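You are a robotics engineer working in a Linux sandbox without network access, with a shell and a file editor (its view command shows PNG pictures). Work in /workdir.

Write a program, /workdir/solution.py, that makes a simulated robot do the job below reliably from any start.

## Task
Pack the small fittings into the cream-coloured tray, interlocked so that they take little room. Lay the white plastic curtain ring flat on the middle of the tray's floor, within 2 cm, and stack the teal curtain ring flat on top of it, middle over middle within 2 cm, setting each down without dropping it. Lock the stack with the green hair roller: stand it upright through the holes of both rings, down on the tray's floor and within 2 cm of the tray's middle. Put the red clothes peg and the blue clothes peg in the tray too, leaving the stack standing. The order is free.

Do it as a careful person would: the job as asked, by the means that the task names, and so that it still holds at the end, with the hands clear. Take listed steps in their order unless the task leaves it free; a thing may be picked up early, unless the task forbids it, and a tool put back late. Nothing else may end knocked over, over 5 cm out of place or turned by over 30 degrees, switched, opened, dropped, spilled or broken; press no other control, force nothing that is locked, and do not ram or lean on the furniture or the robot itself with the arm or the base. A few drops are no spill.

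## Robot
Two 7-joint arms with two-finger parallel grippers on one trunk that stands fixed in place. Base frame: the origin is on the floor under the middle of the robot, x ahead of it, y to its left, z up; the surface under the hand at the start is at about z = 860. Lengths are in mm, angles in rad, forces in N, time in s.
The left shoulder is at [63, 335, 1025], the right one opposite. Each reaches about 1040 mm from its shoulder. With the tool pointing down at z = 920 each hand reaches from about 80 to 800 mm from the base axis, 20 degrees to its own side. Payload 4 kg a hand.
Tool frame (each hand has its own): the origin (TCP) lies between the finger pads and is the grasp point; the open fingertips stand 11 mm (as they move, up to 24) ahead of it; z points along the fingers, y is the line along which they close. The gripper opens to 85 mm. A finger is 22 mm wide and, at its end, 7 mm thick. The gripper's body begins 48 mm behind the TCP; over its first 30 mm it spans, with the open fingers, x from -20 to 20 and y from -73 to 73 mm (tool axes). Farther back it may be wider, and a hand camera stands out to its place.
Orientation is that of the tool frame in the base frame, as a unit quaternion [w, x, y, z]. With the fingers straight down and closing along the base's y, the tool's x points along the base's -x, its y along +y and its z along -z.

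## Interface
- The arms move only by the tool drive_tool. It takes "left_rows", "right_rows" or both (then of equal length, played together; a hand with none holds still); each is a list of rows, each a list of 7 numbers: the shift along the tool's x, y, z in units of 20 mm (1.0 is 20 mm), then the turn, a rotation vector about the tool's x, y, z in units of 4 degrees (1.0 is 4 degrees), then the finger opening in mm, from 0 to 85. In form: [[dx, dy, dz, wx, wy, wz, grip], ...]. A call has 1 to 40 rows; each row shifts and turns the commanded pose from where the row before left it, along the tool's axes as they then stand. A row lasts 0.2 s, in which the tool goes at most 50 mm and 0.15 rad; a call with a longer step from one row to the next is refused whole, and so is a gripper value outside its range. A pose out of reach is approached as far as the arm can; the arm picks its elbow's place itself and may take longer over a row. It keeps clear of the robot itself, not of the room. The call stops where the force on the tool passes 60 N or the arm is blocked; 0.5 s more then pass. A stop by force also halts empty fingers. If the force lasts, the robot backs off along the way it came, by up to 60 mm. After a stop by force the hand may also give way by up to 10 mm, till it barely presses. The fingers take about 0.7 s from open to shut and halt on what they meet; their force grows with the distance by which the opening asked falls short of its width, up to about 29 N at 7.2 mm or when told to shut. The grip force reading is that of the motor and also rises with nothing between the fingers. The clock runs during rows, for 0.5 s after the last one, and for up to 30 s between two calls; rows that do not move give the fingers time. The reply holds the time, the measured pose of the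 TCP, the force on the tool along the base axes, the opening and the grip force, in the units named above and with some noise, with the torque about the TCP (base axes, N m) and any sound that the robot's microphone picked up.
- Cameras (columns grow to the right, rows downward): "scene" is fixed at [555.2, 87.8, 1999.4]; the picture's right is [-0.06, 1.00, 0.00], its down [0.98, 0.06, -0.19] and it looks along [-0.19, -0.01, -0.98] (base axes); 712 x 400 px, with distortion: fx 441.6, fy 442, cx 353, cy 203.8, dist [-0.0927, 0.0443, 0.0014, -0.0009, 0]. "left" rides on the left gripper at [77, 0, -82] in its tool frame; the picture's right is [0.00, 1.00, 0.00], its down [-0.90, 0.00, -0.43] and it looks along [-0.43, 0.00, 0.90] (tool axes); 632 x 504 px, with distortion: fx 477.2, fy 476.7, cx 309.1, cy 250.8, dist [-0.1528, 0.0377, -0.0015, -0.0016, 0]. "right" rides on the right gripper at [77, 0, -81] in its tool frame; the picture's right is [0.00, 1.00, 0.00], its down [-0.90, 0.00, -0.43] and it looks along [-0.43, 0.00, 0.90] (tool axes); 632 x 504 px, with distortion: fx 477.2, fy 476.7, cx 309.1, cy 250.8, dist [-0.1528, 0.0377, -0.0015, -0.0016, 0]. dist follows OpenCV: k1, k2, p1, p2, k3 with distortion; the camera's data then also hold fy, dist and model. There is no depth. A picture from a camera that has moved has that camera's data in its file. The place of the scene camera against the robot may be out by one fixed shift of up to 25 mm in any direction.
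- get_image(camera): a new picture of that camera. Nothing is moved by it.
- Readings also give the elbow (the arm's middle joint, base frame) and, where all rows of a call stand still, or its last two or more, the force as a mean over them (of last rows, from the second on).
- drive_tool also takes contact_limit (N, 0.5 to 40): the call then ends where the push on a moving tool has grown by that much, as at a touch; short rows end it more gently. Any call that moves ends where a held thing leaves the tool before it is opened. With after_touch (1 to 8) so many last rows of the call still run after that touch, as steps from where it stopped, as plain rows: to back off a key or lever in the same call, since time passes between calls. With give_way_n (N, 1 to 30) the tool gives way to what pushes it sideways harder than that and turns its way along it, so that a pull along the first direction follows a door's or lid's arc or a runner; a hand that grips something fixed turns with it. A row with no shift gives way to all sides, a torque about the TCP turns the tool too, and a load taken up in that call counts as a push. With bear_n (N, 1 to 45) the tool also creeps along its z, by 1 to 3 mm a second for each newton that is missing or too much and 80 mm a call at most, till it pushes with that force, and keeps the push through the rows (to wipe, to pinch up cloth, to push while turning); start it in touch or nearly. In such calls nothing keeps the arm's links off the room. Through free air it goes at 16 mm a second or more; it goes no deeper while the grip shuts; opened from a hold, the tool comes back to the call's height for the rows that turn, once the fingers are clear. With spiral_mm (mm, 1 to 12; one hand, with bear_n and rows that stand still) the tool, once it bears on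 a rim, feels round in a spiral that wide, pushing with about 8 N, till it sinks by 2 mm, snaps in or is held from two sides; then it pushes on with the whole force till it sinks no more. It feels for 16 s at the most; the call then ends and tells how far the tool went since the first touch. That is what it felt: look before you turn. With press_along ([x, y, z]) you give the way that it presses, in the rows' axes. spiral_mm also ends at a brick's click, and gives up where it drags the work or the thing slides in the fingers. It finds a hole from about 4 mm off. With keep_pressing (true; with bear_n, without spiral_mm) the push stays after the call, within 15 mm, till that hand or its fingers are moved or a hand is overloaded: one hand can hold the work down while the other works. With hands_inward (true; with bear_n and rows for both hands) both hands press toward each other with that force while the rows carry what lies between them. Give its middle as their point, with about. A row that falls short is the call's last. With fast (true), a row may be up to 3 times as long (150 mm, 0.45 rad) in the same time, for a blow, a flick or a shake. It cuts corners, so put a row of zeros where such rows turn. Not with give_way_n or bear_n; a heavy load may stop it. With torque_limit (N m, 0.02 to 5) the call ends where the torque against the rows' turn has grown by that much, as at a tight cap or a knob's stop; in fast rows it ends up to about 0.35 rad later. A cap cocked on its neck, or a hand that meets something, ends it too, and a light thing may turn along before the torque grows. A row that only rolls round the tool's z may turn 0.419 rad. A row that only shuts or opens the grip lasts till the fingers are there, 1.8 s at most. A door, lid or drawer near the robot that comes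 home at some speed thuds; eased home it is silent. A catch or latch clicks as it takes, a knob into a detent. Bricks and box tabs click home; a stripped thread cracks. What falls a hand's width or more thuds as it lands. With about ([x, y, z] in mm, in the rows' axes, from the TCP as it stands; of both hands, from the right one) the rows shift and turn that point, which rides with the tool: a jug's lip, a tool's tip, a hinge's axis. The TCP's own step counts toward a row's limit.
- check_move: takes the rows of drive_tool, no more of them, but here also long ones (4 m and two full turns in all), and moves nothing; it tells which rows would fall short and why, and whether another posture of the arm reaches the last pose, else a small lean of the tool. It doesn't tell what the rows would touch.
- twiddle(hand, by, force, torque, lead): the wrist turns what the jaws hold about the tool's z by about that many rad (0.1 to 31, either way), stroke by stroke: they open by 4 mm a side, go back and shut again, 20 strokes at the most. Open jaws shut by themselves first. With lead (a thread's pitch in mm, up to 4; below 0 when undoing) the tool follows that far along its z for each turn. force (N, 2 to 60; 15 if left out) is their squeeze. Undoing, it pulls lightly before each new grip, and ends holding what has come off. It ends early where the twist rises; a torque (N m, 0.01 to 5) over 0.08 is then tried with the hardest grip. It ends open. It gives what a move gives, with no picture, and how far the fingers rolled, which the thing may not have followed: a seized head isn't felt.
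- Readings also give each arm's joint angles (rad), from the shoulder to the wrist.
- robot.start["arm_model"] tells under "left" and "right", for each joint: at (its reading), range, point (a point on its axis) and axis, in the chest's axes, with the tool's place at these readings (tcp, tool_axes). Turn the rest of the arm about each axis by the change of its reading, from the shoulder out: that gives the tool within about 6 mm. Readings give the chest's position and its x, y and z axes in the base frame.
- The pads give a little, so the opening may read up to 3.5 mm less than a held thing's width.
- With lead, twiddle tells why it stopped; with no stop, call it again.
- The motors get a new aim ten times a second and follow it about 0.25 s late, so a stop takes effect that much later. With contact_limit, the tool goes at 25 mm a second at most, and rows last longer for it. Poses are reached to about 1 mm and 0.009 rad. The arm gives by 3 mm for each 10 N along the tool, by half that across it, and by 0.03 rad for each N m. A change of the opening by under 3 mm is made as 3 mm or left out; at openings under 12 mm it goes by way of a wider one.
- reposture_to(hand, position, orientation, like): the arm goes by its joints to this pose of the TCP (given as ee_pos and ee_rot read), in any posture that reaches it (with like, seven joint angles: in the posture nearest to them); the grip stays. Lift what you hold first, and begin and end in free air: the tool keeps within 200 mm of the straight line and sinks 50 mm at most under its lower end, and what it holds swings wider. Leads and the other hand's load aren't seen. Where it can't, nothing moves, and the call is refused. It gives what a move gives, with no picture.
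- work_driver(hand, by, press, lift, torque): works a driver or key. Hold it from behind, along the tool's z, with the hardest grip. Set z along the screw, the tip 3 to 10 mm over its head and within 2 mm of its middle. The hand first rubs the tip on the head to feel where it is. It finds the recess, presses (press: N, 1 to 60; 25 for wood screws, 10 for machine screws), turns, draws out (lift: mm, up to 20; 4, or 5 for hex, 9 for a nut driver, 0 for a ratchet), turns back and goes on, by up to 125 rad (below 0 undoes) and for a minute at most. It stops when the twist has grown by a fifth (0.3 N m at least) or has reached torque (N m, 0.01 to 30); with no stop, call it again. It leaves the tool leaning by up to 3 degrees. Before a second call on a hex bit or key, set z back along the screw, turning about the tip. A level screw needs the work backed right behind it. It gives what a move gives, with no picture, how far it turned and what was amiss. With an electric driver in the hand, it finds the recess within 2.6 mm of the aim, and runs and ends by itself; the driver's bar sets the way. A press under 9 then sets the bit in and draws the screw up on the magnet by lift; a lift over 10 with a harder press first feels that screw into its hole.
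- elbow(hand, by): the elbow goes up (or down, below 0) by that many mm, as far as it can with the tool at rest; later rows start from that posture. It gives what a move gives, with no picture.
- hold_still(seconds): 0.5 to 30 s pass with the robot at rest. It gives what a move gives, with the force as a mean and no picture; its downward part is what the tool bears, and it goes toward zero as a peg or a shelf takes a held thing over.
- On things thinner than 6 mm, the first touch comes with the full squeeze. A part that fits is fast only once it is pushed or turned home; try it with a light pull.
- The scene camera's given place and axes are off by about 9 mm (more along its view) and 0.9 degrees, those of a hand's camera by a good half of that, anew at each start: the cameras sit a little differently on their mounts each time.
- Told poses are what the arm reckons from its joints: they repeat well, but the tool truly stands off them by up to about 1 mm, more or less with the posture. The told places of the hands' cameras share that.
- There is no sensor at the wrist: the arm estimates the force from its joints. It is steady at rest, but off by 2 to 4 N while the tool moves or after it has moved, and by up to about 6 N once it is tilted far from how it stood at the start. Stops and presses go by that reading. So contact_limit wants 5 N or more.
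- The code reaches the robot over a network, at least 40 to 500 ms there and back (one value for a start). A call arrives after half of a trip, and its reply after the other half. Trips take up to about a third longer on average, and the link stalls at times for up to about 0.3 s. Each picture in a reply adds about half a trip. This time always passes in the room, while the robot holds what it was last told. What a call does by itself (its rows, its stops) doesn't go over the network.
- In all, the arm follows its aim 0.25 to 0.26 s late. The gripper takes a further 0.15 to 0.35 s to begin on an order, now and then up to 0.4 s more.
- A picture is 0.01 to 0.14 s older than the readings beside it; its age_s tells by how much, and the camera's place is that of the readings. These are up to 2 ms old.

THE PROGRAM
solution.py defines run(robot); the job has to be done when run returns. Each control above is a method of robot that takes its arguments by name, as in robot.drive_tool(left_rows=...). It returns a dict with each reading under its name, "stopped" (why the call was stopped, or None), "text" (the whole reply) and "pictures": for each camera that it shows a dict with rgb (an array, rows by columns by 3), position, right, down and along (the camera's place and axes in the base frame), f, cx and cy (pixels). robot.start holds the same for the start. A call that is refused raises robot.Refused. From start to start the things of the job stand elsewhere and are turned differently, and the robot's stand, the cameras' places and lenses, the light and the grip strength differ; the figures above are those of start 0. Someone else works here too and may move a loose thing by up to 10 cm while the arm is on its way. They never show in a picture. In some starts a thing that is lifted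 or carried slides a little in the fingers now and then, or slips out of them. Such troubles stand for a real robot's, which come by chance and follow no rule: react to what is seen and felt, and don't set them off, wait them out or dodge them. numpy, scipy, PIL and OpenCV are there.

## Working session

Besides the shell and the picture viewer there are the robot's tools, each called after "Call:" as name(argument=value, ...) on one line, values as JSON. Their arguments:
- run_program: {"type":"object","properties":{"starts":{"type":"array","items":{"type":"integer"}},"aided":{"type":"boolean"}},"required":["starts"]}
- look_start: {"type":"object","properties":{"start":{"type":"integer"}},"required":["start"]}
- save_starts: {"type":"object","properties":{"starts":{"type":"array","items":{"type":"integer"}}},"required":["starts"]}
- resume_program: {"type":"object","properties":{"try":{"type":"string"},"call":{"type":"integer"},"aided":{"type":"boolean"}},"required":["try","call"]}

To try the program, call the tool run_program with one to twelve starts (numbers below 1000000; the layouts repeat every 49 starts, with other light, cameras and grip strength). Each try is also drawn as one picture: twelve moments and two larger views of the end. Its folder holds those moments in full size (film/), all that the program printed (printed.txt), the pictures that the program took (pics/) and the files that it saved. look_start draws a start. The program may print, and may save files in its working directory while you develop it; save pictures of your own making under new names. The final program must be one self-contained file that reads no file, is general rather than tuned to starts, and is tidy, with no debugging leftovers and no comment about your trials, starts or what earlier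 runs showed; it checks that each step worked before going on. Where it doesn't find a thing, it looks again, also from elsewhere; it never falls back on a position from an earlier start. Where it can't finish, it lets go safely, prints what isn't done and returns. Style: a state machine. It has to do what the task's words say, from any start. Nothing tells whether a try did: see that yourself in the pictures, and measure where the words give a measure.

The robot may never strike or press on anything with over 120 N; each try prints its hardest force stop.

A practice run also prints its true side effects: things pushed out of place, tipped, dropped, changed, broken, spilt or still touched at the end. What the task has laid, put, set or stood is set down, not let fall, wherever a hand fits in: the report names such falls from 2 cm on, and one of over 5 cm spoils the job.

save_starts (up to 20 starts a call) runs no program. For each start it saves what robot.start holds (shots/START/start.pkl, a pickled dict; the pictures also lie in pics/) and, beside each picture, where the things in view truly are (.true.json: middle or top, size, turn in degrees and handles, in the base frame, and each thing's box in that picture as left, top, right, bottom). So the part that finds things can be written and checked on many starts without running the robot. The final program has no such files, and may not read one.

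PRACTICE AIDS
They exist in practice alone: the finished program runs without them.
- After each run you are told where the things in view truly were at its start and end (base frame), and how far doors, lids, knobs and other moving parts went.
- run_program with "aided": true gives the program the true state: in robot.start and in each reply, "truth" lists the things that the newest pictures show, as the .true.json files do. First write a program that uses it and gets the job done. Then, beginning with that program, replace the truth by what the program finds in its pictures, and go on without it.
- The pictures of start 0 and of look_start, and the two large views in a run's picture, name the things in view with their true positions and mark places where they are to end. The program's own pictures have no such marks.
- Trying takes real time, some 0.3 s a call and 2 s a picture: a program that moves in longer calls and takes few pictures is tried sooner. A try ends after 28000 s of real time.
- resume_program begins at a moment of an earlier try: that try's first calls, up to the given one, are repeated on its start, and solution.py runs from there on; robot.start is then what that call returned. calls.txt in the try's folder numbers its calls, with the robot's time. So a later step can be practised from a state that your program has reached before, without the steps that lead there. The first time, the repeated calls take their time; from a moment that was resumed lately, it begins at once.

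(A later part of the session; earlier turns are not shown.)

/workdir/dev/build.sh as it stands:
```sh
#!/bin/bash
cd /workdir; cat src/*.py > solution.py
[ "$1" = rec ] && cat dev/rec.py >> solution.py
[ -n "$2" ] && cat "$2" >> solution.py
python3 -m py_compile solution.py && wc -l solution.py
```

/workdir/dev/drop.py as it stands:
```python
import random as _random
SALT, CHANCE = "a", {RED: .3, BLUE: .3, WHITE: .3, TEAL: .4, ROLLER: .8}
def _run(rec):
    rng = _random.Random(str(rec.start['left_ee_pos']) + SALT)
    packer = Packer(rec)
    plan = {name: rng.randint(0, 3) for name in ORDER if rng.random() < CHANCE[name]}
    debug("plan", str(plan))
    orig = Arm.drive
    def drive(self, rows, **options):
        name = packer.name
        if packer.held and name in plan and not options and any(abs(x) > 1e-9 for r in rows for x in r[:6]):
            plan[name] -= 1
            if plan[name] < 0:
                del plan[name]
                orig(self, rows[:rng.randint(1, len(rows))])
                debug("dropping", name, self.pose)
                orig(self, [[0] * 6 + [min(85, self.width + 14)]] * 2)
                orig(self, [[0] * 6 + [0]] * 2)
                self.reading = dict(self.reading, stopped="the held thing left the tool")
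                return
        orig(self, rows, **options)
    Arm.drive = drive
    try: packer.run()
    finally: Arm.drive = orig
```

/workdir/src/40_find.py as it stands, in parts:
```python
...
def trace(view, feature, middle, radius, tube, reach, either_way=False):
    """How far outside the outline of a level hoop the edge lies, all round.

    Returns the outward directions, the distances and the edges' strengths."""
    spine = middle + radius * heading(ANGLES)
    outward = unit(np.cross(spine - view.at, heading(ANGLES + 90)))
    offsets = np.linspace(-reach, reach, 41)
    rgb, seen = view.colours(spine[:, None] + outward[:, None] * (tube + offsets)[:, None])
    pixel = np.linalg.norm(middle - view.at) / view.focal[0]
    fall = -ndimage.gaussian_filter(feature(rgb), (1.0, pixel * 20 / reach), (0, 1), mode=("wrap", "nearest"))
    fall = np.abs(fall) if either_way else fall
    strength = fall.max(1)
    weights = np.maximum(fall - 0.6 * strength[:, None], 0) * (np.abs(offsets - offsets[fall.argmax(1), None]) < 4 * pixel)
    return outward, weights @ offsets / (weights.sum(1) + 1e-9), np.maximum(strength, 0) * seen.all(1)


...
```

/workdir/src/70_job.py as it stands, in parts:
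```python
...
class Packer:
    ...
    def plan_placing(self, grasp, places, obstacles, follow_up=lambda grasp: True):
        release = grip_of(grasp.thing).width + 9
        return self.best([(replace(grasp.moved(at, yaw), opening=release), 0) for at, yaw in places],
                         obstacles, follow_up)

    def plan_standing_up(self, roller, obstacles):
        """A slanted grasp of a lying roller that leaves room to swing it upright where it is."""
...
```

```bash
cd /workdir; cat src/50_scene.py src/60_hand.py
```

```text
# ---------------------------------------------------------------- what is known of the table

TABLE_FRONT = 180.0           # nothing lies nearer to the robot than this
TABLE_BACK = 500.0            # tall things stand only beyond this
NEAREST_WALL = -590.0         # the y to reckon with till the wall on the right has been seen
CABINET = (85.0, 112.0)       # the most x of the cabinet on that wall, and its depth
TAPERED = 0.97                # a peg's least score when it shows its taper


def hand_blocks(opening):
    """The hand as blocks in the tool's frame: least x, most x, half width along y, front z, back z."""
    tip, half = tip_lead(opening), opening / 2
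    return np.array([[-11, 11, half + 7.5, tip, tip - 7],                   # fingertips
                     [-12, 12, half + 14, tip - 7, tip - 42],               # fingers
                     [-20, 20, half + 30, tip - 43, tip - 58],              # knuckles
                     [-20, 20, min(max(half + 40, 60), 73), tip - 58, -78],
                     [-46, 46, 73, -78, -230],                              # body and wrist
                     [40, 115, 65, -60, -135],                              # camera
                     [-85, 85, 85, -250, -360]])                            # last arm joint


def is_long(thing):
    return thing.name in PEGS or (thing.name == ROLLER and thing.fallen)


def skin(thing):
    """Points on the top of a thing."""
    if thing.name == "tray":
        edge = np.linspace(-1, 1, 50)
        square = np.concatenate([np.c_[edge, np.full(50, side)] for side in (-1, 1)])
        level = np.concatenate([np.r_[square, square[:, ::-1]] * (TRAY_HALF + wall) for wall in (-3, 3)])
        return at_height(thing.at, TRAY_RIM) + level @ heading(np.array([thing.yaw, thing.yaw + 90]))
    if is_long(thing):
        length, tail, nose = long_shape(thing.name)
        level = [(along * length, side * np.interp(along, (-0.5, 0.5), (tail, nose)))
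                 for along, side in product(np.linspace(-0.5, 0.5, 17), (-1, 0, 1))]
        top = thing.at + UP * (12 if thing.name == ROLLER else PEG_HEIGHT / 2)
        return top + np.array(level) @ heading(np.array([thing.yaw, thing.yaw + 90]))
    radius, height = (14, ROLLER_HEIGHT) if thing.name == ROLLER else (27, RING_HEIGHT)
    return thing.at + UP * height / 2 + np.concatenate([r * heading(ANGLES[::6]) for r in (radius, radius / 2)])


def thinned(points, cell=3.0):
    return points[np.unique(np.rint(points / cell).astype(int), axis=0, return_index=True)[1]]


class Scene:
    """The tray, the fittings, the wall and the clutter, as last seen."""

    def __init__(self):
        self.tray, self.things = None, {}
        self.wall, self.wall_seen = NEAREST_WALL, False
        self.missing = set(TINTS)           # never seen, or no longer where last seen
        self.dropped = set()                # these may lie any way up
        self.refuted = []                   # sightings that a closer look or a grip did not bear out
        self.clutter, self.bare = np.empty((0, 3)), np.empty((0, 3))

    def note(self, thing):
        self.things[thing.name] = thing
        self.missing.discard(thing.name)

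    def in_tray(self, points, inset=0.0):
        return (np.abs((points - self.tray.at) @ turn(self.tray.yaw))[..., :2] < TRAY_HALF - inset).all(-1)

    def ground(self, point):
        return TRAY_FLOOR if self.tray and self.in_tray(point) else TABLE

    def sightings(self, views, name, middle=None, half=330):
        """Where the views show the named thing, the best borne out first."""
        least = TAPERED if name in PEGS and (middle is None or name not in self.dropped) else 0.0
        found = [thing for view in views
                 for thing in spot(view, name, view.spot() if middle is None else middle, half,
                                   TABLE if middle is None else self.ground(middle))
                 if thing.at[0] > TABLE_FRONT and thing.score > least]

        def doubt(thing):
            refuted = sum(other.name == name and gap(thing.at, other.at) < 25 for other in self.refuted)
            support = sum(other.score for other in found if gap(thing.at, other.at) < 10)
            stayed = name not in self.missing and gap(thing.at, self.things[name].at) < 10
            return refuted, thing.fallen, not stayed, -thing.score - 0.2 * min(support, 3 * thing.score)

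        return sorted(found, key=doubt)

    def identify(self, views, name, middle):
        """The named thing as measured in views taken a little apart; None if they don't show it."""
        found, known = self.sightings(views, name, middle, 170), self.things.get(name)
        for thing in found[:6]:
            if known and known.exact and not is_long(thing) and gap(thing.at, known.at) < 10:
                thing = replace(known, at=at_height(thing.at, known.at[2]), fallen=False)
            if not is_long(thing) and (exact := measure(views, thing)):
                return exact
            same = [other for other in found if gap(thing.at, other.at) < 6]
            mean = replace(thing, at=np.mean([other.at for other in same], axis=0))
            if len(same) > 1 and name == ROLLER and thing.fallen and known:
                top = known.yaw if known.fallen else bearing(mean.at - known.at)
                return replace(mean, yaw=top + wrap(mean.yaw - top, 180))
            if len(same) > 1 and is_long(thing):
                return mean
            if len(same) > 1 and name in RINGS and self.in_tray(thing.at, 20):
                return replace(mean, fallen=True)
        return None

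    def covered(self, name):
        """Whether something that is packed later lies over the place where this thing was."""
        tops = [skin(self.things[other]) for other in ORDER[ORDER.index(name) + 1:] if other not in self.missing]
        return any(cKDTree(top[:, :2]).query(skin(self.things[name])[:, :2])[0].min() < 6 for top in tops)

    def unknown(self, points):
        """Those of the points that are no part of the tray, of a fitting, of the wall or of the robot."""
        points = points[(points[:, 0] > TABLE_FRONT) & (points[:, 1] > self.wall + 30)]
        known = np.concatenate([skin(self.tray), *(skin(thing) for name, thing in self.things.items()
                                                   if name not in self.missing)])
        distance, nearest = cKDTree(known[:, :2]).query(points[:, :2])
        return points[((distance > 15) | (points[:, 2] > known[nearest, 2] + 30)) & ~self.in_tray(points, -8)]

    def map_clutter(self, views, middle):
        """Renew what is known of the other things round a point; what rises out of sight counts as tall."""
        raised, bare = relief(views, Sheet(middle, 175, 1.0))
        wide, _ = relief(views, Sheet(middle, 340, 2.0))
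        cut_off = ~np.all([view.shows(wide + UP * 20) for view in views], axis=0)
        tall = self.unknown(wide[(wide[:, 2] > TABLE + np.where(cut_off, 42, 100)) & (wide[:, 0] > TABLE_BACK)])
        raised = self.unknown(raised[(raised[:, 2] < TABLE + 70) | (raised[:, 0] > TABLE_BACK)])
        raised = np.r_[raised, tall, tall * [1, 1, 0] + UP * (TABLE + 105)]
        renewed = np.all([view.shows(self.clutter) for view in views], axis=0) & \
            (np.abs(views[0].onto(self.clutter, TABLE) - middle)[:, :2] < 160).all(1)
        self.clutter = thinned(np.r_[self.clutter[~renewed], raised])
        self.bare = thinned(np.r_[self.bare, bare * [1, 1, 0]], 10.0)

    def obstacles(self, but=()):
        """Points in all that stands on the table."""
        tops = np.concatenate([self.clutter, skin(self.tray),
                               *(skin(thing) for name, thing in self.things.items() if name not in but)])
        tall = tops[tops[:, 2] > TABLE + 100]
        points = np.concatenate([tops - UP * z for z in range(0, 90, 15)] + [tall + UP * z for z in (40, 80, 120)])
        return thinned(points[points[:, 2] > TABLE])

    def free_spots(self, shoulder, but):
        """Places in easy reach that were seen bare all round, those with most room first."""
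        grid = np.array(list(product(range(320, 500, 40), range(-440, 520, 40), [TABLE])))
        bare = cKDTree(self.bare[:, :2]).query_ball_point(grid[:, :2], 50, return_length=True)
        room = cKDTree(self.obstacles(but)[:, :2]).query(grid[:, :2])[0]
        stretch = np.abs(np.linalg.norm((grid - shoulder)[:, :2], axis=1) - 435)
        free = (bare > 55) & (room > 60) & (stretch < 80) & ~self.in_tray(grid) & (grid[:, 1] > self.wall + 200)
        return grid[free][np.argsort((0.3 * stretch - np.minimum(room, 170))[free])[:12]]

    def room(self, pose, opening, obstacles):
        """The least distance from the hand to the obstacles, the wall and its cabinet."""
        x0, x1, half, front, back = hand_blocks(opening).T[..., None]
        local = (obstacles - pose.at) @ pose.axes
        x, y, z = local[(np.abs(local[:, :2]) < 140).all(1) & (local[:, 2] < 50)].T
        outside = np.array([np.maximum(x0 - x, x - x1), np.abs(y) - half, np.maximum(z - front, back - z)])
        distance = np.linalg.norm(np.maximum(outside, 0), axis=0) + np.minimum(outside.max(0), 0)
        a, b, c = pose.axes[1]
        rightmost = pose.at[1] + (np.minimum(a * x0, a * x1) - abs(b) * half + np.minimum(c * front, c * back)).min()
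        wrist = pose.at - WRIST_TO_TCP * pose.axes[:, 2]
        return min(distance.min(initial=np.inf), rightmost - self.wall, self.from_cabinet(wrist) - 105)

    def from_cabinet(self, points):
        """How far points are from the cabinet that hangs on the wall beside the robot."""
        return np.linalg.norm(np.maximum(points[..., :2] - CABINET - (0, self.wall), 0), axis=-1)

    def forearm_room(self, elbows, wrists):
        """How far forearms may yet go toward the wall and its cabinet."""
        return np.min([elbows[:, 1] - self.wall - 135] +
                      [self.from_cabinet(elbows + part * (wrists - elbows)) - girth
                       for part, girth in ((0.0, 131), (0.3, 85), (0.55, 70), (0.8, 70))], axis=0)


# ---------------------------------------------------------------- hands and grasps

CRUISE = TABLE + 260          # an empty hand clears everything on the table at this height
CARRY = TABLE + 90            # a carried thing's underside clears all low things at this height
STEREO_BASE = 30.0
CAMERA = np.array([77.0, 0.0, -82.0])   # in the tool's frame
LEANS = [(0, 0)] + [(sign * pitch, 0) for pitch in (10, 20, 28) for sign in (1, -1)]
SIDE_LEANS = [(0, sign * roll) for roll in (7, 14) for sign in (1, -1)]
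SLANT = 55.0                  # the lean at which a lying roller is taken to be stood up


@dataclass(frozen=True)
class Grasp:
    """A tool pose at a thing, the opening for it and the room that it leaves."""
    thing: Thing
    pose: Pose
    opening: float
    room: float = 0.0

    @property
    def hover(self):
        return self.pose.shifted(UP * max(CARRY - underside(self.thing), 40))

    def moved(self, at, yaw):
        """The same grasp with the thing standing elsewhere."""
        spin = yaw - self.thing.yaw
        pose = replace(self.pose, at=at + turn(spin) @ (self.pose.at - self.thing.at), yaw=self.pose.yaw + spin)
        return replace(self, thing=replace(self.thing, at=at, yaw=yaw), pose=pose)

    def stood_up(self):
        """The same grasp with a lying roller swung onto its foot, which the fingers point to."""
        pose = replace(self.pose, pitch=self.pose.pitch - 90)
        middle = at_height(self.thing.at, underside(self.thing) + ROLLER_HEIGHT / 2)
        pose = replace(pose, at=middle + pose.axes @ self.pose.axes.T @ (self.pose.at - self.thing.at))
        return replace(self, thing=replace(self.thing, at=middle, fallen=False), pose=pose)


@dataclass(frozen=True)
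class Grip:
    """How a kind of thing is held."""
    height: float           # of the thing
    width: float            # between the pads
    widths: tuple           # the least and the most that a good grip reads
    openings: tuple         # on the way down, the best first
    tips: float = 2.0       # height of the fingertips over its underside
    aheads: tuple = (0,)    # places from its middle along its heading


def grip_of(thing):
    if thing.name in PEGS:
        return Grip(PEG_HEIGHT, 12.5, (8.0, 16.0), (30, 23), aheads=(13,))
    if thing.name in RINGS:
        return Grip(RING_HEIGHT, 54.0, (43.0, 56.0), (72, 64)) if thing.fallen else \
            Grip(RING_HEIGHT, 46.8, (44.0, 47.9), (64, 56))
    return Grip(24.2, 28.0, (23.5, 30.0), (46, 38), 2.5, (0, 11, -11, 21, -21)) if thing.fallen else \
        Grip(ROLLER_HEIGHT, 24.2, (22.0, 24.9), (42, 35), 40.0)


def underside(thing):
    return thing.at[2] - grip_of(thing).height / 2


def grasp_at(thing, yaw, lean, opening, ahead=0.0):
    """The grasp with this heading and lean whose lowest finger corner is at the proper height."""
    grip, pose = grip_of(thing), Pose(thing.at, yaw, *lean)
    x, y, z = pose.axes.T
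    tips = underside(thing) + grip.tips + 11 * abs(x[2]) + (opening / 2 + 7) * abs(y[2])
    middle = at_height(thing.at + ahead * heading(thing.yaw), underside(thing) + (grip.tips + grip.height) / 2)
    return Grasp(thing, replace(pose, at=middle + z * ((tips - middle[2]) / z[2] - tip_lead(grip.width))), opening)


class Hand(Arm):
    """An arm with its camera, which finds its way about the scene."""

    def __init__(self, robot, side, scene):
        super().__init__(robot, side)
        self.scene = scene
        self.outward = 1 if side == "left" else -1
        self.mount, self.table_colour = np.zeros(6), np.ones(3, np.float32)
        self.calibrated = False
        self.eye = None                     # a view in the tool's frame, to tell what a pose would show

    def look(self):
        picture = self.robot.get_image(camera=self.side)["pictures"][self.side]
        return View(picture, self.pose, self.width, self.mount, self.table_colour)

    def calibrate(self, views):
        mount = find_mount(views)
        self.calibrated = mount is not None
        self.mount = mount if self.calibrated else np.zeros(6)
        self.table_colour = find_table_colour(views)
        for view in views:
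            view.remount(self.mount)
            view.table_colour = self.table_colour
        self.eye = views[0].seen_from(views[0].tool.at, views[0].tool.axes)

    def post(self, x, y, yaw):
        """A pose at cruising height, given as for the left hand and mirrored for the right."""
        return Pose(np.array([x, y * self.outward, CRUISE]), yaw * self.outward)

    def unfold(self):
        """Leave the starting posture, whose elbow may lie near the wall, by way of the table's middle."""
        at = self.post(430, 100, 0).at if self.side == "right" else self.post(340, 330, 0).at
        twist = 180 + 135 * np.sign(self.twist_sign * self.joints[6])
        self.go(Pose(at, bearing(at - self.shoulder) + twist), grip=OPEN)

    def inside(self, pose, z):
        """A pose near this one at which the hand can turn freely, off the wall and the table's back."""
        line = at_height(pose.at - self.shoulder, 0)
        at = at_height(self.shoulder + unit(line) * np.clip(np.linalg.norm(line), 300, 470 if z < CRUISE else 560), z)
        at[:2] = np.clip(at[:2], (220, self.scene.wall + 150), (TABLE_BACK if z < CRUISE else np.inf, np.inf))
        swing = wrap(bearing(at - self.shoulder) - bearing(line))
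        twist = np.clip(self.twist(pose) - swing, TWIST_MARGIN, 360 - TWIST_MARGIN)
        lean = (pose.pitch, pose.roll) if z < CRUISE else (0.0, 0.0)
        return Pose(at, bearing(at - self.shoulder) + twist, *lean)

    def clear_way(self, start, goal, opening, obstacles, least=8.0):
        return all(self.reaches(pose) and self.scene.room(pose, opening, obstacles) > least
                   for pose in self.path(start, goal, 30.0))

    def elbow_course(self, joints, poses):
        """On the way from a posture: the forearm's room at each pose, and how awkward the way is for the arm."""
        postures = self.course(joints, poses)
        points = np.array([self.chain(posture)[0] for posture in postures])
        room = self.scene.forearm_room(points[:, 3], points[:, 5])
        past_end = (np.abs(postures) - self.joint_ends + 0.1).max()
        swivel = np.abs(postures[:, 2])
        return room, 0.1 * max(-room.min(), 0) + 10 * max(past_end, 0) + 0.5 * swivel.max() + swivel[-1]

    def roam(self, goal, step=40.0):
        """Go a long way through free air, first setting the elbow, which drifts aside as the hand turns."""
        for _ in range(3):
            poses = self.way_to(goal, 20.0)
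            room, awkward = self.elbow_course(self.joints, poses)
            if awkward > 0.5 or room.min() < 0:
                best = min((self.swivelled(angle) for angle in (0, 0.3, -0.3, 0.6, -0.6, 0.9, -0.9)),
                           key=lambda posture: self.elbow_course(posture, poses)[1])
                if self.elbow_course(best, poses)[1] < awkward - 0.3:
                    self.take_posture(best)
                    room, awkward = self.elbow_course(self.joints, poses)
            debug("elbow", room.min(), awkward)
            if room.min() > -8:
                break
            self.go(poses[np.argmax(room < -8)], step)
        self.go(goal, step)

    def travel(self, goal):
        """Bring the empty hand somewhere, over everything on the table."""
        if self.aim.at[2] < CARRY:
            self.go(self.aim.raised_to(CARRY + 15))
        self.go(self.inside(self.aim, CRUISE), grip=OPEN)
        self.roam(self.inside(goal, CRUISE))
        self.roam(goal)

    def shift(self, goal):
        """Bring the empty hand to a pose nearby, directly if the way is clear."""
        if gap(self.aim.at, goal.at) < 130 and self.elbow_course(self.joints, self.way_to(goal))[1] < 1.0 and \
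                self.clear_way(self.aim, goal, OPEN, self.scene.obstacles()):
            self.go(goal, grip=OPEN)
        else:
            self.travel(goal)

    def carry(self, goal):
        """Bring a held thing somewhere low over the table's front, where nothing tall stands."""
        z = max(self.aim.at[2], goal.at[2])
        self.go(self.inside(self.aim, z), 30.0)
        self.roam(self.inside(goal, z), 30.0)
        self.roam(goal, 30.0)

    def park(self):
        rest = self.post(260, 420, 180)
        if np.linalg.norm(self.aim.at - rest.at) > 10:
            self.travel(rest)

    def scan(self, point, variant=0):
        """Three views of a point and of what stands round it; later variants look from other sides."""
        wanted, weight = ((60 + 120 * variant) % 360, 0.6) if variant else (self.twist(self.aim), 0.15)
        round_about = np.concatenate([at_height(point, z) + 120 * heading(ANGLES[::8]) for z in (TABLE, TABLE + 70)])
        options = []
        for twist, back, pitch in product((35, 60, 90, 135, 180, 225, 270, 300, 325), range(50, 230, 30), (0, -20)):
            yaw = bearing(point - self.shoulder) + twist
            first = Pose(at_height(point, CRUISE) - back * heading(yaw), yaw, pitch)
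            poses = [first.shifted(STEREO_BASE * way) for way in (0, heading(yaw + 90), -heading(yaw))]
            if all(self.reaches(p) and self.scene.room(p, OPEN, np.empty((0, 3))) > 25 for p in poses):
                seen = np.all([self.eye.shows((round_about - p.at) @ p.axes) for p in poses], axis=0).mean()
                options.append((0.5 * back - pitch - 200 * seen + weight * abs(twist - wanted), poses))
        if not options:
            raise Trouble(f"the {self.side} hand can't get a view of the place")
        poses = min(options, key=lambda option: option[0])[1]
        self.travel(poses[0])
        views = [self.look()]
        for pose in poses[1:]:
            self.go(pose)
            views.append(self.look())
        return views

    def feel_down(self, goal, step):
        """Go down to a pose; returns whether something bore the hand up before it got there.

        The force is only an estimate, so a touch counts once it comes twice at one height."""
        last = np.inf
        while self.go(goal, step=step, touch=TOUCH):
            if last - self.aim.at[2] < 1.5:
                return True
            last, step = self.aim.at[2], min(step, 1.5)
        return False

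    def settle(self, goal, within=0.45):
        """Bring the hand very near a level place, though its joints stick and jump."""
        self.go(goal)
        for _ in range(2):
            error = at_height(goal.at - self.pose.at, 0)
            if np.linalg.norm(error) < within:
                break
            self.go(self.aim.shifted(error))
```

```bash
cd /workdir; sed -n 1,300p src/70_job.py
```

```text
# ---------------------------------------------------------------- the job

PEG_PLACE = 56.0              # from the tray's middle toward its ends
SURVEYS = ([(360, 380, 90), (440, 380, 90), (480, 300, 180), (430, 60, 90), (480, 230, 15)],
           [(300, 120, 180), (300, 400, 150), (540, 400, 60), (540, 90, 0), (450, 200, 270)])
MOST_SURVEYS, MOST_SEARCHES, MOST_TRIES, MOST_TROUBLES = 12, 3, 12, 30


class State(Enum):
    UNFOLD = auto()
    SURVEY = auto()
    CHECK = auto()
    CHOOSE = auto()
    INSPECT = auto()
    GRASP = auto()
    PLACE = auto()
    SQUARE = auto()
    INSERT = auto()
    STAND_UP = auto()
    PUT_ASIDE = auto()
    RECOVER = auto()
    FINISH = auto()
    DONE = auto()


class Packer:
    """The state machine: each state is the method of its name, and returns the next state."""

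    def __init__(self, robot):
        self.scene = Scene()
        self.hands = [Hand(robot, side, self.scene) for side in ("left", "right")]
        self.hand = self.hands[0]
        self.name = None                    # the thing in work
        self.in_the_way = False             # it has to leave the tray before the packing goes on
        self.held = None                    # its grasp, as it was made
        self.laid = set()                   # the things that were set down in the tray
        self.felt = []                      # headings and widths of the grips on the roller
        self.failed = []                    # tool poses that did not work
        self.squared = False
        self.tries, self.searches = dict.fromkeys(ORDER, 0), dict.fromkeys(ORDER, 0)
        self.surveys = self.troubles = 0

    def run(self):
        state = State.UNFOLD
        while state is not State.DONE:
            try:
                debug(state.name, self.name)
                state = getattr(self, state.name.lower())()
            except Trouble as trouble:
                debug("trouble", trouble)
                print(f"{state.name.lower()}, {self.name or 'at the outset'}: {trouble}")
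                self.troubles += 1
                state = State.DONE if self.troubles > MOST_TROUBLES + 3 else \
                    State.FINISH if self.troubles >= MOST_TROUBLES or state is State.FINISH else State.RECOVER
        left = [name for name in ORDER if not self.packed(name)]
        print("Not done: " + ", ".join(left) if left else "Done: the stack is locked and both pegs are in the tray.")

    # What is done, and where things belong.

    def packed(self, name):
        scene, things = self.scene, self.scene.things
        if scene.tray is None or name in scene.missing or things[name].fallen:
            return False
        thing = things[name]
        if name in PEGS:
            clear = min(gap(point, scene.tray.at) for point in skin(thing)) > 41 or self.packed(WHITE)
            return bool(scene.in_tray(skin(thing)).all() and clear)
        level = underside(thing) - TRAY_FLOOR
        if name == WHITE:
            return gap(thing.at, scene.tray.at) < (15 if TEAL in self.laid else 7) and abs(level) < 6
        if name == TEAL:
            return self.packed(WHITE) and gap(thing.at, things[WHITE].at) < 6 and abs(level - RING_HEIGHT) < 6
        return self.packed(TEAL) and gap(thing.at, things[TEAL].at) < 5 and abs(level) < 6

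    def places(self, thing):
        """The middles and headings with which a thing can be packed."""
        scene, tray = self.scene, self.scene.tray
        lift = UP * grip_of(thing).height / 2
        if thing.name in PEGS:
            ends = [tray.at + lift + side * PEG_PLACE * heading(tray.yaw + 90) for side in (1, -1)]
            others = [point for name in PEGS if name != thing.name and name in scene.things
                      for point in skin(scene.things[name])]
            free = max(ends, key=lambda end: min((gap(end, point) for point in others), default=0))
            ends = [end for end in ends if end is free or all(gap(end, point) > 60 for point in others)]
            return [(end, tray.yaw + spin) for end in ends for spin in (0, 180)]
        if thing.name == WHITE:
            return [(tray.at + lift, yaw) for yaw in range(0, 360, 20)]
        below = scene.things[WHITE if thing.name == TEAL else TEAL]
        level = TRAY_FLOOR + (RING_HEIGHT if thing.name == TEAL else 0)
        return [(at_height(below.at, level) + lift, below.yaw + spin) for spin in range(0, 360, 60)]

    def places_aside(self, thing):
        """The middles and headings with which a thing can be laid on the table."""
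        spots = self.scene.free_spots(self.hand.shoulder, but=(thing.name,))
        return [(at + UP * grip_of(thing).height / 2, thing.yaw + spin) for at in spots for spin in range(0, 360, 30)]

    # Planning.

    def best(self, options, obstacles, follow_up=lambda grasp: True):
        """Of (grasp, cost) pairs, the one that leaves room and suits the arm best; None if there is none."""
        hand, rated = self.hand, []
        for grasp, cost in options:
            if hand.reaches(grasp.pose) and hand.reaches(grasp.hover):
                room = min(self.scene.room(grasp.pose, grasp.opening, obstacles),
                           self.scene.room(grasp.hover, OPEN, obstacles))
                cost += 3 * max(10 - room, 0) + 10 * max(2 - room, 0)
                cost += 0.02 * abs(hand.twist(grasp.pose) - hand.twist(hand.aim))
                cost += 15 * sum(gap(pose.at, grasp.pose.at) < 15 and abs(wrap(pose.yaw - grasp.pose.yaw)) < 20
                                 for pose in self.failed)
                rated.append((cost, replace(grasp, room=room)))
        rated.sort(key=lambda pair: pair[0])
        return next((grasp for _, grasp in rated if grasp.room > -5 and follow_up(grasp)), None)

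    def plan_placing(self, grasp, places, obstacles, follow_up=lambda grasp: True):
        release = grip_of(grasp.thing).width + 9
        return self.best([(replace(grasp.moved(at, yaw), opening=release), 0) for at, yaw in places],
                         obstacles, follow_up)

    def plan_standing_up(self, roller, obstacles):
        """A slanted grasp of a lying roller that leaves room to swing it upright where it is."""
        hand = self.hand

        def can_swing(grasp):
            stood = grasp.stood_up()
            ways = [(hand.inside(grasp.hover, CRUISE), grasp.hover), (grasp.hover, stood.hover),
                    (stood.hover, stood.pose), (stood.hover, hand.inside(stood.hover, CRUISE))]
            return grasp.room > 8 and all(hand.clear_way(*way, OPEN, obstacles) for way in ways)

        slanted = grasp_at(roller, roller.yaw, (SLANT, 0), grip_of(roller).openings[0], 12.0)
        return None if self.scene.in_tray(roller.at, -30) else self.best([(slanted, 0)], obstacles, can_swing)

    def plan_grasp(self, thing):
        """The best grasp from which the thing can be brought where it has to go."""
        hand, grip = self.hand, grip_of(thing)
        obstacles = self.scene.obstacles(but=(thing.name,))
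        if is_long(thing):
            if thing.fallen and (slanted := self.plan_standing_up(thing, obstacles)):
                return slanted
            turns = [(replace(thing, yaw=thing.yaw + skew), spin, abs(skew))
                     for skew in (0, 15, -15) for spin in (0, 180)]
        else:
            turned = replace(thing, yaw=self.roller_corner(thing)) if thing.name == ROLLER else thing
            turns = [(turned, spin, 0) for spin in range(0, 360, 20 if thing.fallen else 60)]
        leans = LEANS + (SIDE_LEANS if thing.name in PEGS else [])
        options = [(grasp_at(turned, turned.yaw + spin, lean, opening, ahead),
                    cost + 0.5 * abs(lean[0]) + abs(lean[1]) + 0.4 * (grip.openings[0] - opening) + 0.2 * abs(ahead))
                   for (turned, spin, cost), lean, opening, ahead in product(turns, leans, grip.openings, grip.aheads)]
        places = self.places_aside(thing) if self.in_the_way or thing.fallen else self.places(thing)
        at_places = self.scene.obstacles(but=(thing.name, *RINGS))

        def can_go_on(grasp):
            ways_out = (hand.inside(grasp.hover, z) for z in (grasp.hover.at[2], CRUISE))
            return all(hand.clear_way(grasp.hover, way, OPEN, obstacles, min(grasp.room - 1, 8)) for way in ways_out) \
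                and self.plan_placing(grasp, places, at_places)

        grasp = self.best(options, obstacles, can_go_on)
        if grasp is None:
            raise Trouble("no grasp leaves room for the hand")
        return grasp

    def roller_corner(self, roller):
        """The roller is six-sided to the touch: the heading of a corner that fits the widths felt."""
        corners = np.arange(0.0, 60.0, 0.75)
        misfits = 0.007 * wrap(corners, 7.5) ** 2
        for age, (spin, width) in enumerate(reversed(self.felt)):
            off_flat = np.abs(wrap(spin - corners, 60))
            misfits += 0.7 ** age * (28 * np.cos(np.radians(30 - off_flat)) - width) ** 2
        return roller.yaw + corners[misfits.argmin()]

    def use_hand_for(self, *points):
        """Take the hand that has the shortest reach to make, and put the other out of its way."""
        def stretch(hand):
            reaches = [gap(point, hand.shoulder) for point in points]
            return max(reaches) + 0.3 * reaches[0]

        self.hand, other = sorted(self.hands, key=stretch)
        other.park()

    # Steps that the states share.

    def renew(self, views, middle, names):
        """Renew the named things from a scan; those that have left the place count as missing."""
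        scene = self.scene
        for name in reversed(names):
            seen = scene.identify(views, name, middle)
            known = None if name in scene.missing else scene.things[name]
            stayed = seen and known and gap(seen.at, known.at) < 8
            if known and scene.covered(name) and (seen is None or seen.fallen or (stayed and name == WHITE)):
                continue
            if seen:
                scene.note(replace(seen, at=at_height(seen.at, known.at[2])) if stayed and name in self.laid else seen)
            elif known and gap(known.at, middle) < 100:
                scene.missing.add(name)
                scene.refuted.append(known)

    def find_free_spots(self):
        """Look over the table in front of the hand till there is room to put something aside."""
        for x, y in ((440, 330), (440, 130), (380, -20)):
            if len(self.scene.free_spots(self.hand.shoulder, but=(self.name,))) < 4:
                middle = at_height(self.hand.post(x, y, 0).at, TABLE)
                self.scene.map_clutter(self.hand.scan(middle), middle)

    def levelled(self, thing):
        """The thing at the nearest height at which things can lie there."""
        ground = self.scene.ground(thing.at)
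        off = min((ground + step - underside(thing) for step in (0, RING_HEIGHT, 2 * RING_HEIGHT)), key=abs)
        return replace(thing, at=thing.at + UP * off)

    def look_closely(self, thing):
        """Measure a thing that lies near its known place from where the hand is; None if it isn't there."""
        thing, view = self.levelled(thing), self.hand.look()
        found = [other for other in spot(view, thing.name, thing.at, 70, underside(thing))
                 if gap(other.at, thing.at) < 15 and not other.fallen]
        if thing.name in PEGS:
            return found[0] if found else None
        return measure([view], replace(thing, at=found[0].at) if found else thing)

    def hover_over(self):
        """Come over the thing and measure it there, till the grasp planned stands; None if it is gone."""
        hand, things = self.hand, self.scene.things
        grasp = self.plan_grasp(self.levelled(things[self.name]))
        for _ in range(4):
            hand.shift(grasp.hover)
            seen = None if grasp.thing.fallen else self.look_closely(things[self.name])
            if seen is None:
                return grasp if grasp.thing.fallen or self.tries[self.name] % 3 == 0 else None
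            things[self.name] = seen
            last, grasp = grasp, self.plan_grasp(seen)
            if gap(last.pose.at, grasp.pose.at) < 8 and abs(wrap(last.pose.yaw - grasp.pose.yaw)) < 10:
                return grasp
        hand.shift(grasp.hover)
        return grasp

    def holding(self):
        return self.held is not None and self.hand.width > 0.5 * grip_of(self.held.thing).width

    def keep_holding(self):
        if not self.holding():
            raise Trouble("it is no longer in the hand")

    def let_go(self, grasp):
        hand = self.hand
        hand.set_grip(grasp.opening)
        self.held = None
        hand.go(hand.aim.raised_to(max(grasp.hover.at[2], hand.aim.at[2] + 30)), step=15.0)

    def set_down(self, placing):
        """Lower the held thing till it bears, and only then open."""
        hand, pose = self.hand, placing.pose
        self.failed.append(pose)
        if not hand.feel_down(pose.shifted(UP * 12), 5.0):
            hand.settle(pose.shifted(UP * 10), 0.6)
            if not hand.feel_down(hand.aim.raised_to(pose.at[2] - 16), 1.5):
                raise Trouble("nothing bears it")
        high = hand.pose.at[2] - pose.at[2]
        debug("set down", high, hand.width)
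        if high > (20 if placing.thing.fallen or placing.thing.name == ROLLER else 10):
            raise Trouble("it came to rest too high")
        self.keep_holding()
        self.failed.pop()
        self.scene.note(placing.thing)
        self.let_go(placing)

    def carry_to(self, placing):
        debug("placing", placing)
        self.hand.carry(placing.hover)
        self.keep_holding()

    def carry_to_tray(self):
        obstacles = self.scene.obstacles(but=(self.name, *RINGS))
        placing = self.plan_placing(self.held, self.places(self.held.thing), obstacles)
        if placing is None:
            raise Trouble("there is no room to set it down")
        self.carry_to(placing)
        return placing

    def aim_at_ring(self, name, placing, side=0.0):
        """Measure the ring that the held thing goes onto from just beyond it; returns the new aim and the view."""
        ring, above = self.levelled(self.scene.things[name]), placing.pose.shifted(UP * 60)
        camera, sight = above.at + above.axes @ CAMERA, above.axes @ [-0.22, side, 1.0]
        self.hand.go(above.shifted(ring.at - camera - sight * (ring.at - camera)[2] / sight[2]))
        self.keep_holding()
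        view = self.hand.look()
        seen = measure([view], ring)
        if seen is None:
            raise Trouble(f"the {name} is not where it was")
        self.scene.note(seen)
        debug("aim", seen.at - ring.at, wrap(seen.yaw - ring.yaw, 60))
        yaw = placing.thing.yaw + wrap(seen.yaw - placing.thing.yaw, 60)
        return placing.moved(at_height(seen.at, placing.thing.at[2]), yaw), view

    def aim_roller(self, placing, least):
        """Measure the stack and the roller's seat in the fingers; returns the placing and the tool's pose for it.

        A seat that is made out less well than `least` gives way to the one with which it was grasped."""
        held, views, seats = self.held, [], []
        grasped = (held.thing.at - UP * ROLLER_HEIGHT / 2 - held.pose.at) @ held.pose.axes, held.pose.axes.T
        for side in (0.0, 0.2, -0.2):
```

```bash
cd /workdir; sed -n 300,600p src/70_job.py; cat dev/rec.py; cat dev/dbg.sh
```

```text
        for side in (0.0, 0.2, -0.2):
            placing, view = self.aim_at_ring(TEAL, placing, side)
            views.append(view)
            seats.append(locate_held_roller(views, *grasped))
            debug("held", seats[-1][0], seats[-1][1] - grasped[0])
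            if seats[-1][0] > 0.86:
                break
        _, foot, axes = max([(least, *grasped), *seats], key=lambda seat: seat[0])
        tilt = np.degrees(np.arcsin((placing.pose.axes @ axes)[:, 2] @ heading(placing.pose.yaw)))
        pose = replace(placing.pose, pitch=placing.pose.pitch - (tilt if abs(tilt) > 1.5 else 0))
        return placing, replace(pose, at=at_height(placing.thing.at, TRAY_FLOOR) - pose.axes @ foot)

    def feel_through(self, pose, spread):
        """Feel the roller down through both holes; while it stands on a ring, try the likeliest place left."""
        hand, offsets = self.hand, Sheet((0, 0), 5, 0.2).points(0.0)

        def near(offset, reach):
            return np.exp(-0.5 * ((offsets - at_height(offset, 0)) ** 2).sum(-1) / reach ** 2)

        chances, level, tries = near((0, 0), spread), 2 * RING_HEIGHT + 2, 8
        hand.go(pose.shifted(UP * 60))
        while tries:
            best = offsets.reshape(-1, 3)[blur(chances, 3.0).argmax()]
            hand.settle(pose.shifted(best + UP * (level + 3)))
            hand.feel_down(hand.aim.raised_to(pose.at[2] - 8), 1.5)
            self.keep_holding()
            last, touched = level, hand.pose.at - pose.at
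            level, tries = touched[2], tries - 1
            debug("try", best[:2], touched)
            if level < RING_HEIGHT / 2:
                return True
            if level < 1.5 * RING_HEIGHT < last:
                chances, tries = near(touched, spread + 0.4), 14
            chances *= 1 - 0.95 * near(touched, 0.65)
            hand.go(hand.aim.shifted(UP * 3))
        return False

    # The states.

    def unfold(self):
        for hand in self.hands:
            hand.unfold()
            hand.park()
        return State.SURVEY

    def survey(self):
        """Look over the whole table for what is missing, each time from other places."""
        scene, views = self.scene, []
        if self.surveys >= MOST_SURVEYS:
            return State.FINISH
        posts = SURVEYS[self.surveys % 2]
        self.surveys += 1
        for hand in self.hands:
            hand.park()
        for self.hand in self.hands:
            hand, own = self.hand, []
            for post in posts:
                hand.roam(hand.post(*post))
                own.append(hand.look())
            hand.park()
            if not hand.calibrated:
                hand.calibrate(own)
            if hand.side == "right" and posts is SURVEYS[0] and not scene.wall_seen and (wall := find_wall(*own[:2])):
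                scene.wall, scene.wall_seen = wall, True
            views += own
        scene.tray = find_tray(views, (420, 0), 430) or scene.tray
        for name in list(scene.missing):
            if found := scene.sightings(views, name):
                scene.note(found[0])
        debug("wall", scene.wall, scene.tray, *scene.things.values())
        ready = scene.wall_seen and all(hand.calibrated for hand in self.hands)
        return State.CHECK if scene.tray and (ready or self.surveys > 2) else State.SURVEY

    def check(self):
        """See where the tray stands now and what lies in it."""
        scene = self.scene
        if gap(scene.tray.at, self.hand.shoulder) > 560 or not self.name:
            self.use_hand_for(scene.tray.at)
        for variant in range(3):
            aimed = scene.tray.at
            views = self.hand.scan(aimed, variant)
            tray = find_tray(views, aimed, 260)
            scene.tray = tray or scene.tray
            if tray and gap(tray.at, aimed) < 25 and tray.score > 0.7:
                break
        if tray is None:
            return State.SURVEY
        self.renew(views, tray.at, ORDER)
        scene.map_clutter(views, tray.at)
        debug("tray", tray, *(t for t in scene.things.values() if scene.in_tray(t.at)), scene.missing)
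        return State.CHOOSE

    def choose(self):
        """Take the first thing that is still to be set down in its place, or what lies in its way."""
        scene = self.scene
        for name in ORDER:
            if self.packed(name) and (name in self.laid or self.tries[name] >= 4):
                continue
            if self.tries[name] >= MOST_TRIES or (name in scene.missing and self.searches[name] >= MOST_SEARCHES):
                if name in PEGS:
                    continue
                break
            strays = [other for other in (ROLLER, TEAL) if ORDER.index(other) > ORDER.index(name)
                      and other not in scene.missing and self.tries[other] < MOST_TRIES
                      and scene.in_tray(scene.things[other].at) and not self.packed(other)]
            if not strays and name not in scene.missing and scene.covered(name):
                if name in PEGS:
                    continue
                break
            self.name, self.in_the_way = (strays + [name])[0], bool(strays)
            if self.name in scene.missing:
                self.searches[name] += 1
                return State.SURVEY
            if self.name == ROLLER and not (self.squared or self.in_the_way or scene.things[ROLLER].fallen):
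                return State.SQUARE
            self.tries[self.name] += 1
            return State.INSPECT
        return State.FINISH

    def inspect(self):
        """Look at the thing and at what stands round it."""
        scene = self.scene
        for _ in range(3):
            aimed = scene.things[self.name].at
            self.use_hand_for(aimed, scene.tray.at)
            if self.in_the_way or scene.things[self.name].fallen:
                self.find_free_spots()
            views = self.hand.scan(aimed, self.tries[self.name] - 1)
            self.renew(views, aimed, [self.name])
            if self.name in scene.missing:
                return State.CHOOSE
            if gap(scene.things[self.name].at, aimed) < 30:
                scene.map_clutter(views, aimed)
                self.felt = []
                return State.GRASP
        raise Trouble("it is somewhere else at each look")

    def grasp(self):
        hand, scene = self.hand, self.scene
        grasp = self.hover_over()
        if grasp is None:
            return State.CHOOSE
        debug("grasp", grasp)
        hand.go(grasp.hover, grip=grasp.opening)
        hand.set_grip(grasp.opening)
        self.failed.append(grasp.pose)
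        if hand.feel_down(grasp.pose, 5.0) and hand.aim.at[2] > grasp.pose.at[2] + 2.5:
            if hand.aim.at[2] > grasp.pose.at[2] + 16 or not scene.in_tray(grasp.thing.at):
                raise Trouble("the fingers met something on the way down")
            hand.go(hand.aim.shifted(UP * 3))
            hand.set_grip(grip_of(grasp.thing).width + 2)
            if hand.feel_down(grasp.pose, 1.5):
                hand.go(hand.aim.shifted(UP * 3))
        width, (least, most) = hand.set_grip(0), grip_of(grasp.thing).widths
        debug("width", width)
        if not least < width < most:
            self.let_go(grasp)
            if self.name == ROLLER and most <= width < 29 and len(self.felt) < 6:
                self.felt.append((grasp.pose.yaw - scene.things[ROLLER].yaw, width))
                self.failed.pop()
                return State.GRASP
            scene.note(replace(scene.things[self.name], exact=False))
            if width < 3:
                scene.refuted.append(grasp.thing)
            raise Trouble(f"the grip reads {width:.1f} mm")
        self.failed.pop()
        tool = hand.pose
        across = tool.axes[:, 1]
        centred = grasp.thing.at + at_height(across, 0) * ((tool.at - grasp.pose.at) @ across)
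        self.held = replace(grasp, thing=replace(grasp.thing, at=centred), pose=replace(grasp.pose, at=tool.at))
        self.laid.discard(self.name)
        self.squared = self.squared and self.name not in RINGS
        hand.go(self.held.hover, step=15.0)
        self.keep_holding()
        if grasp.pose.pitch == SLANT:
            return State.STAND_UP
        if self.in_the_way or grasp.thing.fallen:
            return State.PUT_ASIDE
        return State.INSERT if self.name == ROLLER else State.PLACE

    def place(self):
        placing = self.carry_to_tray()
        if self.name == TEAL:
            placing, _ = self.aim_at_ring(WHITE, placing)
            self.hand.go(placing.pose.shifted(UP * 50))
        self.set_down(placing)
        self.laid.add(self.name)
        return State.CHECK

    def square(self):
        """Pinch both rings at once across each pair of flats, so that their holes line up."""
        scene, hand = self.scene, self.hand
        white, teal = scene.things[WHITE], scene.things[TEAL]
        stack = replace(teal, at=at_height((white.at + teal.at) / 2, TRAY_FLOOR + RING_HEIGHT / 2))
        first = bearing(teal.at - white.at) + 90
        first += wrap(stack.yaw - first, 60)
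        obstacles = scene.obstacles(but=RINGS)
        self.squared = True
        for spin in (0, 60, 120):
            pinch = self.best([(grasp_at(stack, first + spin + half_turn, lean, opening),
                                0.5 * abs(lean[0]) + 2 * (60 - opening))
                               for half_turn, lean, opening in product((0, 180), LEANS, (60, 55))], obstacles)
            if pinch is None or pinch.room < 0:
                continue
            hand.shift(pinch.hover)
            hand.set_grip(pinch.opening)
            if hand.feel_down(pinch.pose, 5.0) and hand.aim.at[2] > pinch.pose.at[2] + 2.5:
                hand.go(pinch.hover, step=15.0)
                continue
            hand.set_grip(0)
            debug("pinch", hand.width, hand.pose.at - pinch.pose.at, pinch.room)
            self.let_go(pinch)
            for ring in (white, teal):
                scene.note(replace(ring, at=at_height(stack.at, ring.at[2]), yaw=stack.yaw))
        return State.CHECK

    def insert(self):
        hand, placing = self.hand, self.carry_to_tray()
        for spread, least in ((0.8, 0.8), (1.2, 0.65), (1.7, 0.86), (2.4, 0.55)):
            placing, pose = self.aim_roller(placing, least)
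            if self.feel_through(pose, spread):
                self.scene.note(placing.thing)
                self.laid.add(ROLLER)
                self.let_go(placing)
                return State.CHECK
            hand.go(hand.aim.raised_to(pose.at[2] + 60), step=10.0)
        self.squared = False
        raise Trouble("it does not go through the rings")

    def stand_up(self):
        """Swing the roller, which was taken at a slant, upright and stand it where it lay."""
        self.held = self.held.stood_up()
        self.hand.go(self.held.hover)
        self.keep_holding()
        self.set_down(self.held)
        return State.CHOOSE

    def put_aside(self):
        """Lay the held thing on the table, or else back; a lying roller so that it can be stood up there."""
        held, placing = self.held, None
        places, obstacles = self.places_aside(held.thing), self.scene.obstacles(but=(self.name,))
        if self.name == ROLLER and held.thing.fallen:
            placing = self.plan_placing(held, places, obstacles, lambda laid: self.plan_standing_up(laid.thing, obstacles))
        placing = placing or self.plan_placing(held, places, obstacles) or held
        self.carry_to(placing)
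        self.set_down(placing)
        return State.CHECK

    def recover(self):
        """Get rid of what is still held, or note where it was lost, and look again."""
        hand, held = self.hand, self.held
        if held:
            hand.set_grip(0)
            still_held = self.holding()
            hand.go(hand.aim.raised_to(max(held.hover.at[2], hand.aim.at[2])), step=15.0)
            if still_held:
                return State.PUT_ASIDE
            self.scene.note(replace(held.thing, at=at_height(hand.aim.at, held.thing.at[2])))
            self.scene.dropped.add(self.name)
            self.held = None
        return State.CHECK if self.scene.tray else State.SURVEY

    def finish(self):
        """Set down whatever is still held right where the hand is, and take both hands away."""
        hand = self.hand
        if self.holding():
            hand.feel_down(hand.aim.raised_to(TABLE), 3.0)
            self.let_go(self.held)
        for hand in self.hands:
            hand.park()
        return State.DONE


def run(robot):
    Packer(robot).run()


import pickle as _pickle
_run = run
class _Recorder:
    def __init__(self, robot):
        self._r = robot; self.start = robot.start; self.Refused = robot.Refused; self.log = []
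    def __getattr__(self, name):
        def call(**kw):
            try: reply = getattr(self._r, name)(**kw)
            except self.Refused as e:
                self.log.append((name, kw, {"refused": str(e), "pictures": {}}, globals().get("TAG"))); raise
            slim = {k: v for k, v in reply.items() if k not in ("pictures", "text")}
            if name != "get_image": slim.pop("truth", None); slim["tail"] = reply["text"][-260:]
            slim["pictures"] = {c: {k: (v if k != "rgb" else cv2.imencode(".png", v)[1]) for k, v in p.items()} for c, p in reply.get("pictures", {}).items()}
            self.log.append((name, kw, slim, globals().get("TAG")))
            return reply
        return call
def run(robot):
    rec = _Recorder(robot); _REC.append(rec)
    try: _run(rec)
    finally:
        start = {k: v for k, v in robot.start.items() if k != "pictures"}
        _pickle.dump((start, rec.log), open("log.pkl", "wb"))
np.set_printoptions(precision=1, suppress=True)
def _short(x):
    if isinstance(x, Thing): return f"<{x.name} {x.at} y{x.yaw:.0f} s{x.score:.2f}{' fallen' if x.fallen else ''}>"
    if isinstance(x, Pose): return f"({x.at} y{wrap(x.yaw):.0f} p{x.pitch:.0f} r{x.roll:.0f})"
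    if isinstance(x, Grasp): return f"{_short(x.thing)} {_short(x.pose)} o{x.opening:.0f} room{x.room:.0f}"
    if isinstance(x, float): return f"{x:.2f}"
    if isinstance(x, set): return "missing="+",".join(x) if x else ""
    return str(x)
_DEBUG = []; _REC = []
def debug(*a):
    global TAG
    if isinstance(a[0], str) and a[0].isupper(): TAG = a
    _DEBUG.append(f"[{len(_REC[0].log) if _REC else 0}] " + " ".join(map(_short, a)))
    if _REC: open("debug.txt", "w").write("\n".join(_DEBUG) + "\n")
#!/bin/bash
# compact view of a run's debug log
grep -v -E '^\[[0-9]+\] (CHOOSE|CHECK|INSPECT|GRASP|PLACE|UNFOLD|elbow) ' /workdir/runs/$1/debug.txt | sed -e 's/ \+/ /g; s/\[ /[/g; s/ \]/]/g; s/ peg//g; s/ ring//g; s/hair //g; s/<tray [^>]*> //; s/ s[0-9]\.[0-9]*>/>/g' | cut -c1-${2:-200}
```

```bash
cd /workdir; python3 - <<'E'
import re
p='src/70_job.py'; s=open(p).read()
old="""            placing = self.plan_placing(held, places, obstacles, lambda laid: self.plan_standing_up(laid.thing, obstacles))
"""
new="""            placing = self.plan_placing(held, places, obstacles,
                                        lambda laid: self.plan_standing_up(laid.thing, obstacles))
"""
assert old in s; open(p,'w').write(s.replace(old,new))
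p='src/30_view.py'; s=open(p).read()
E
awk 'length>120{print FILENAME": "FNR}' src/*.py; dev/build.sh rec dev/drop.py; python3 -m pyflakes solution.py 2>&1 | head
```

```text
src/40_find.py: 173
1822 solution.py
python3.13: No module named pyflakes
```

```bash
cd /workdir; python3 - <<'E'
p='src/40_find.py'; s=open(p).read()
old="""    weights = np.maximum(fall - 0.6 * strength[:, None], 0) * (np.abs(offsets - offsets[fall.argmax(1), None]) < 4 * pixel)
"""
new="""    near_top = np.abs(offsets - offsets[fall.argmax(1), None]) < 4 * pixel
    weights = np.maximum(fall - 0.6 * strength[:, None], 0) * near_top
"""
assert old in s; open(p,'w').write(s.replace(old,new))
E
dev/build.sh rec dev/drop.py
```

```text
1823 solution.py
```

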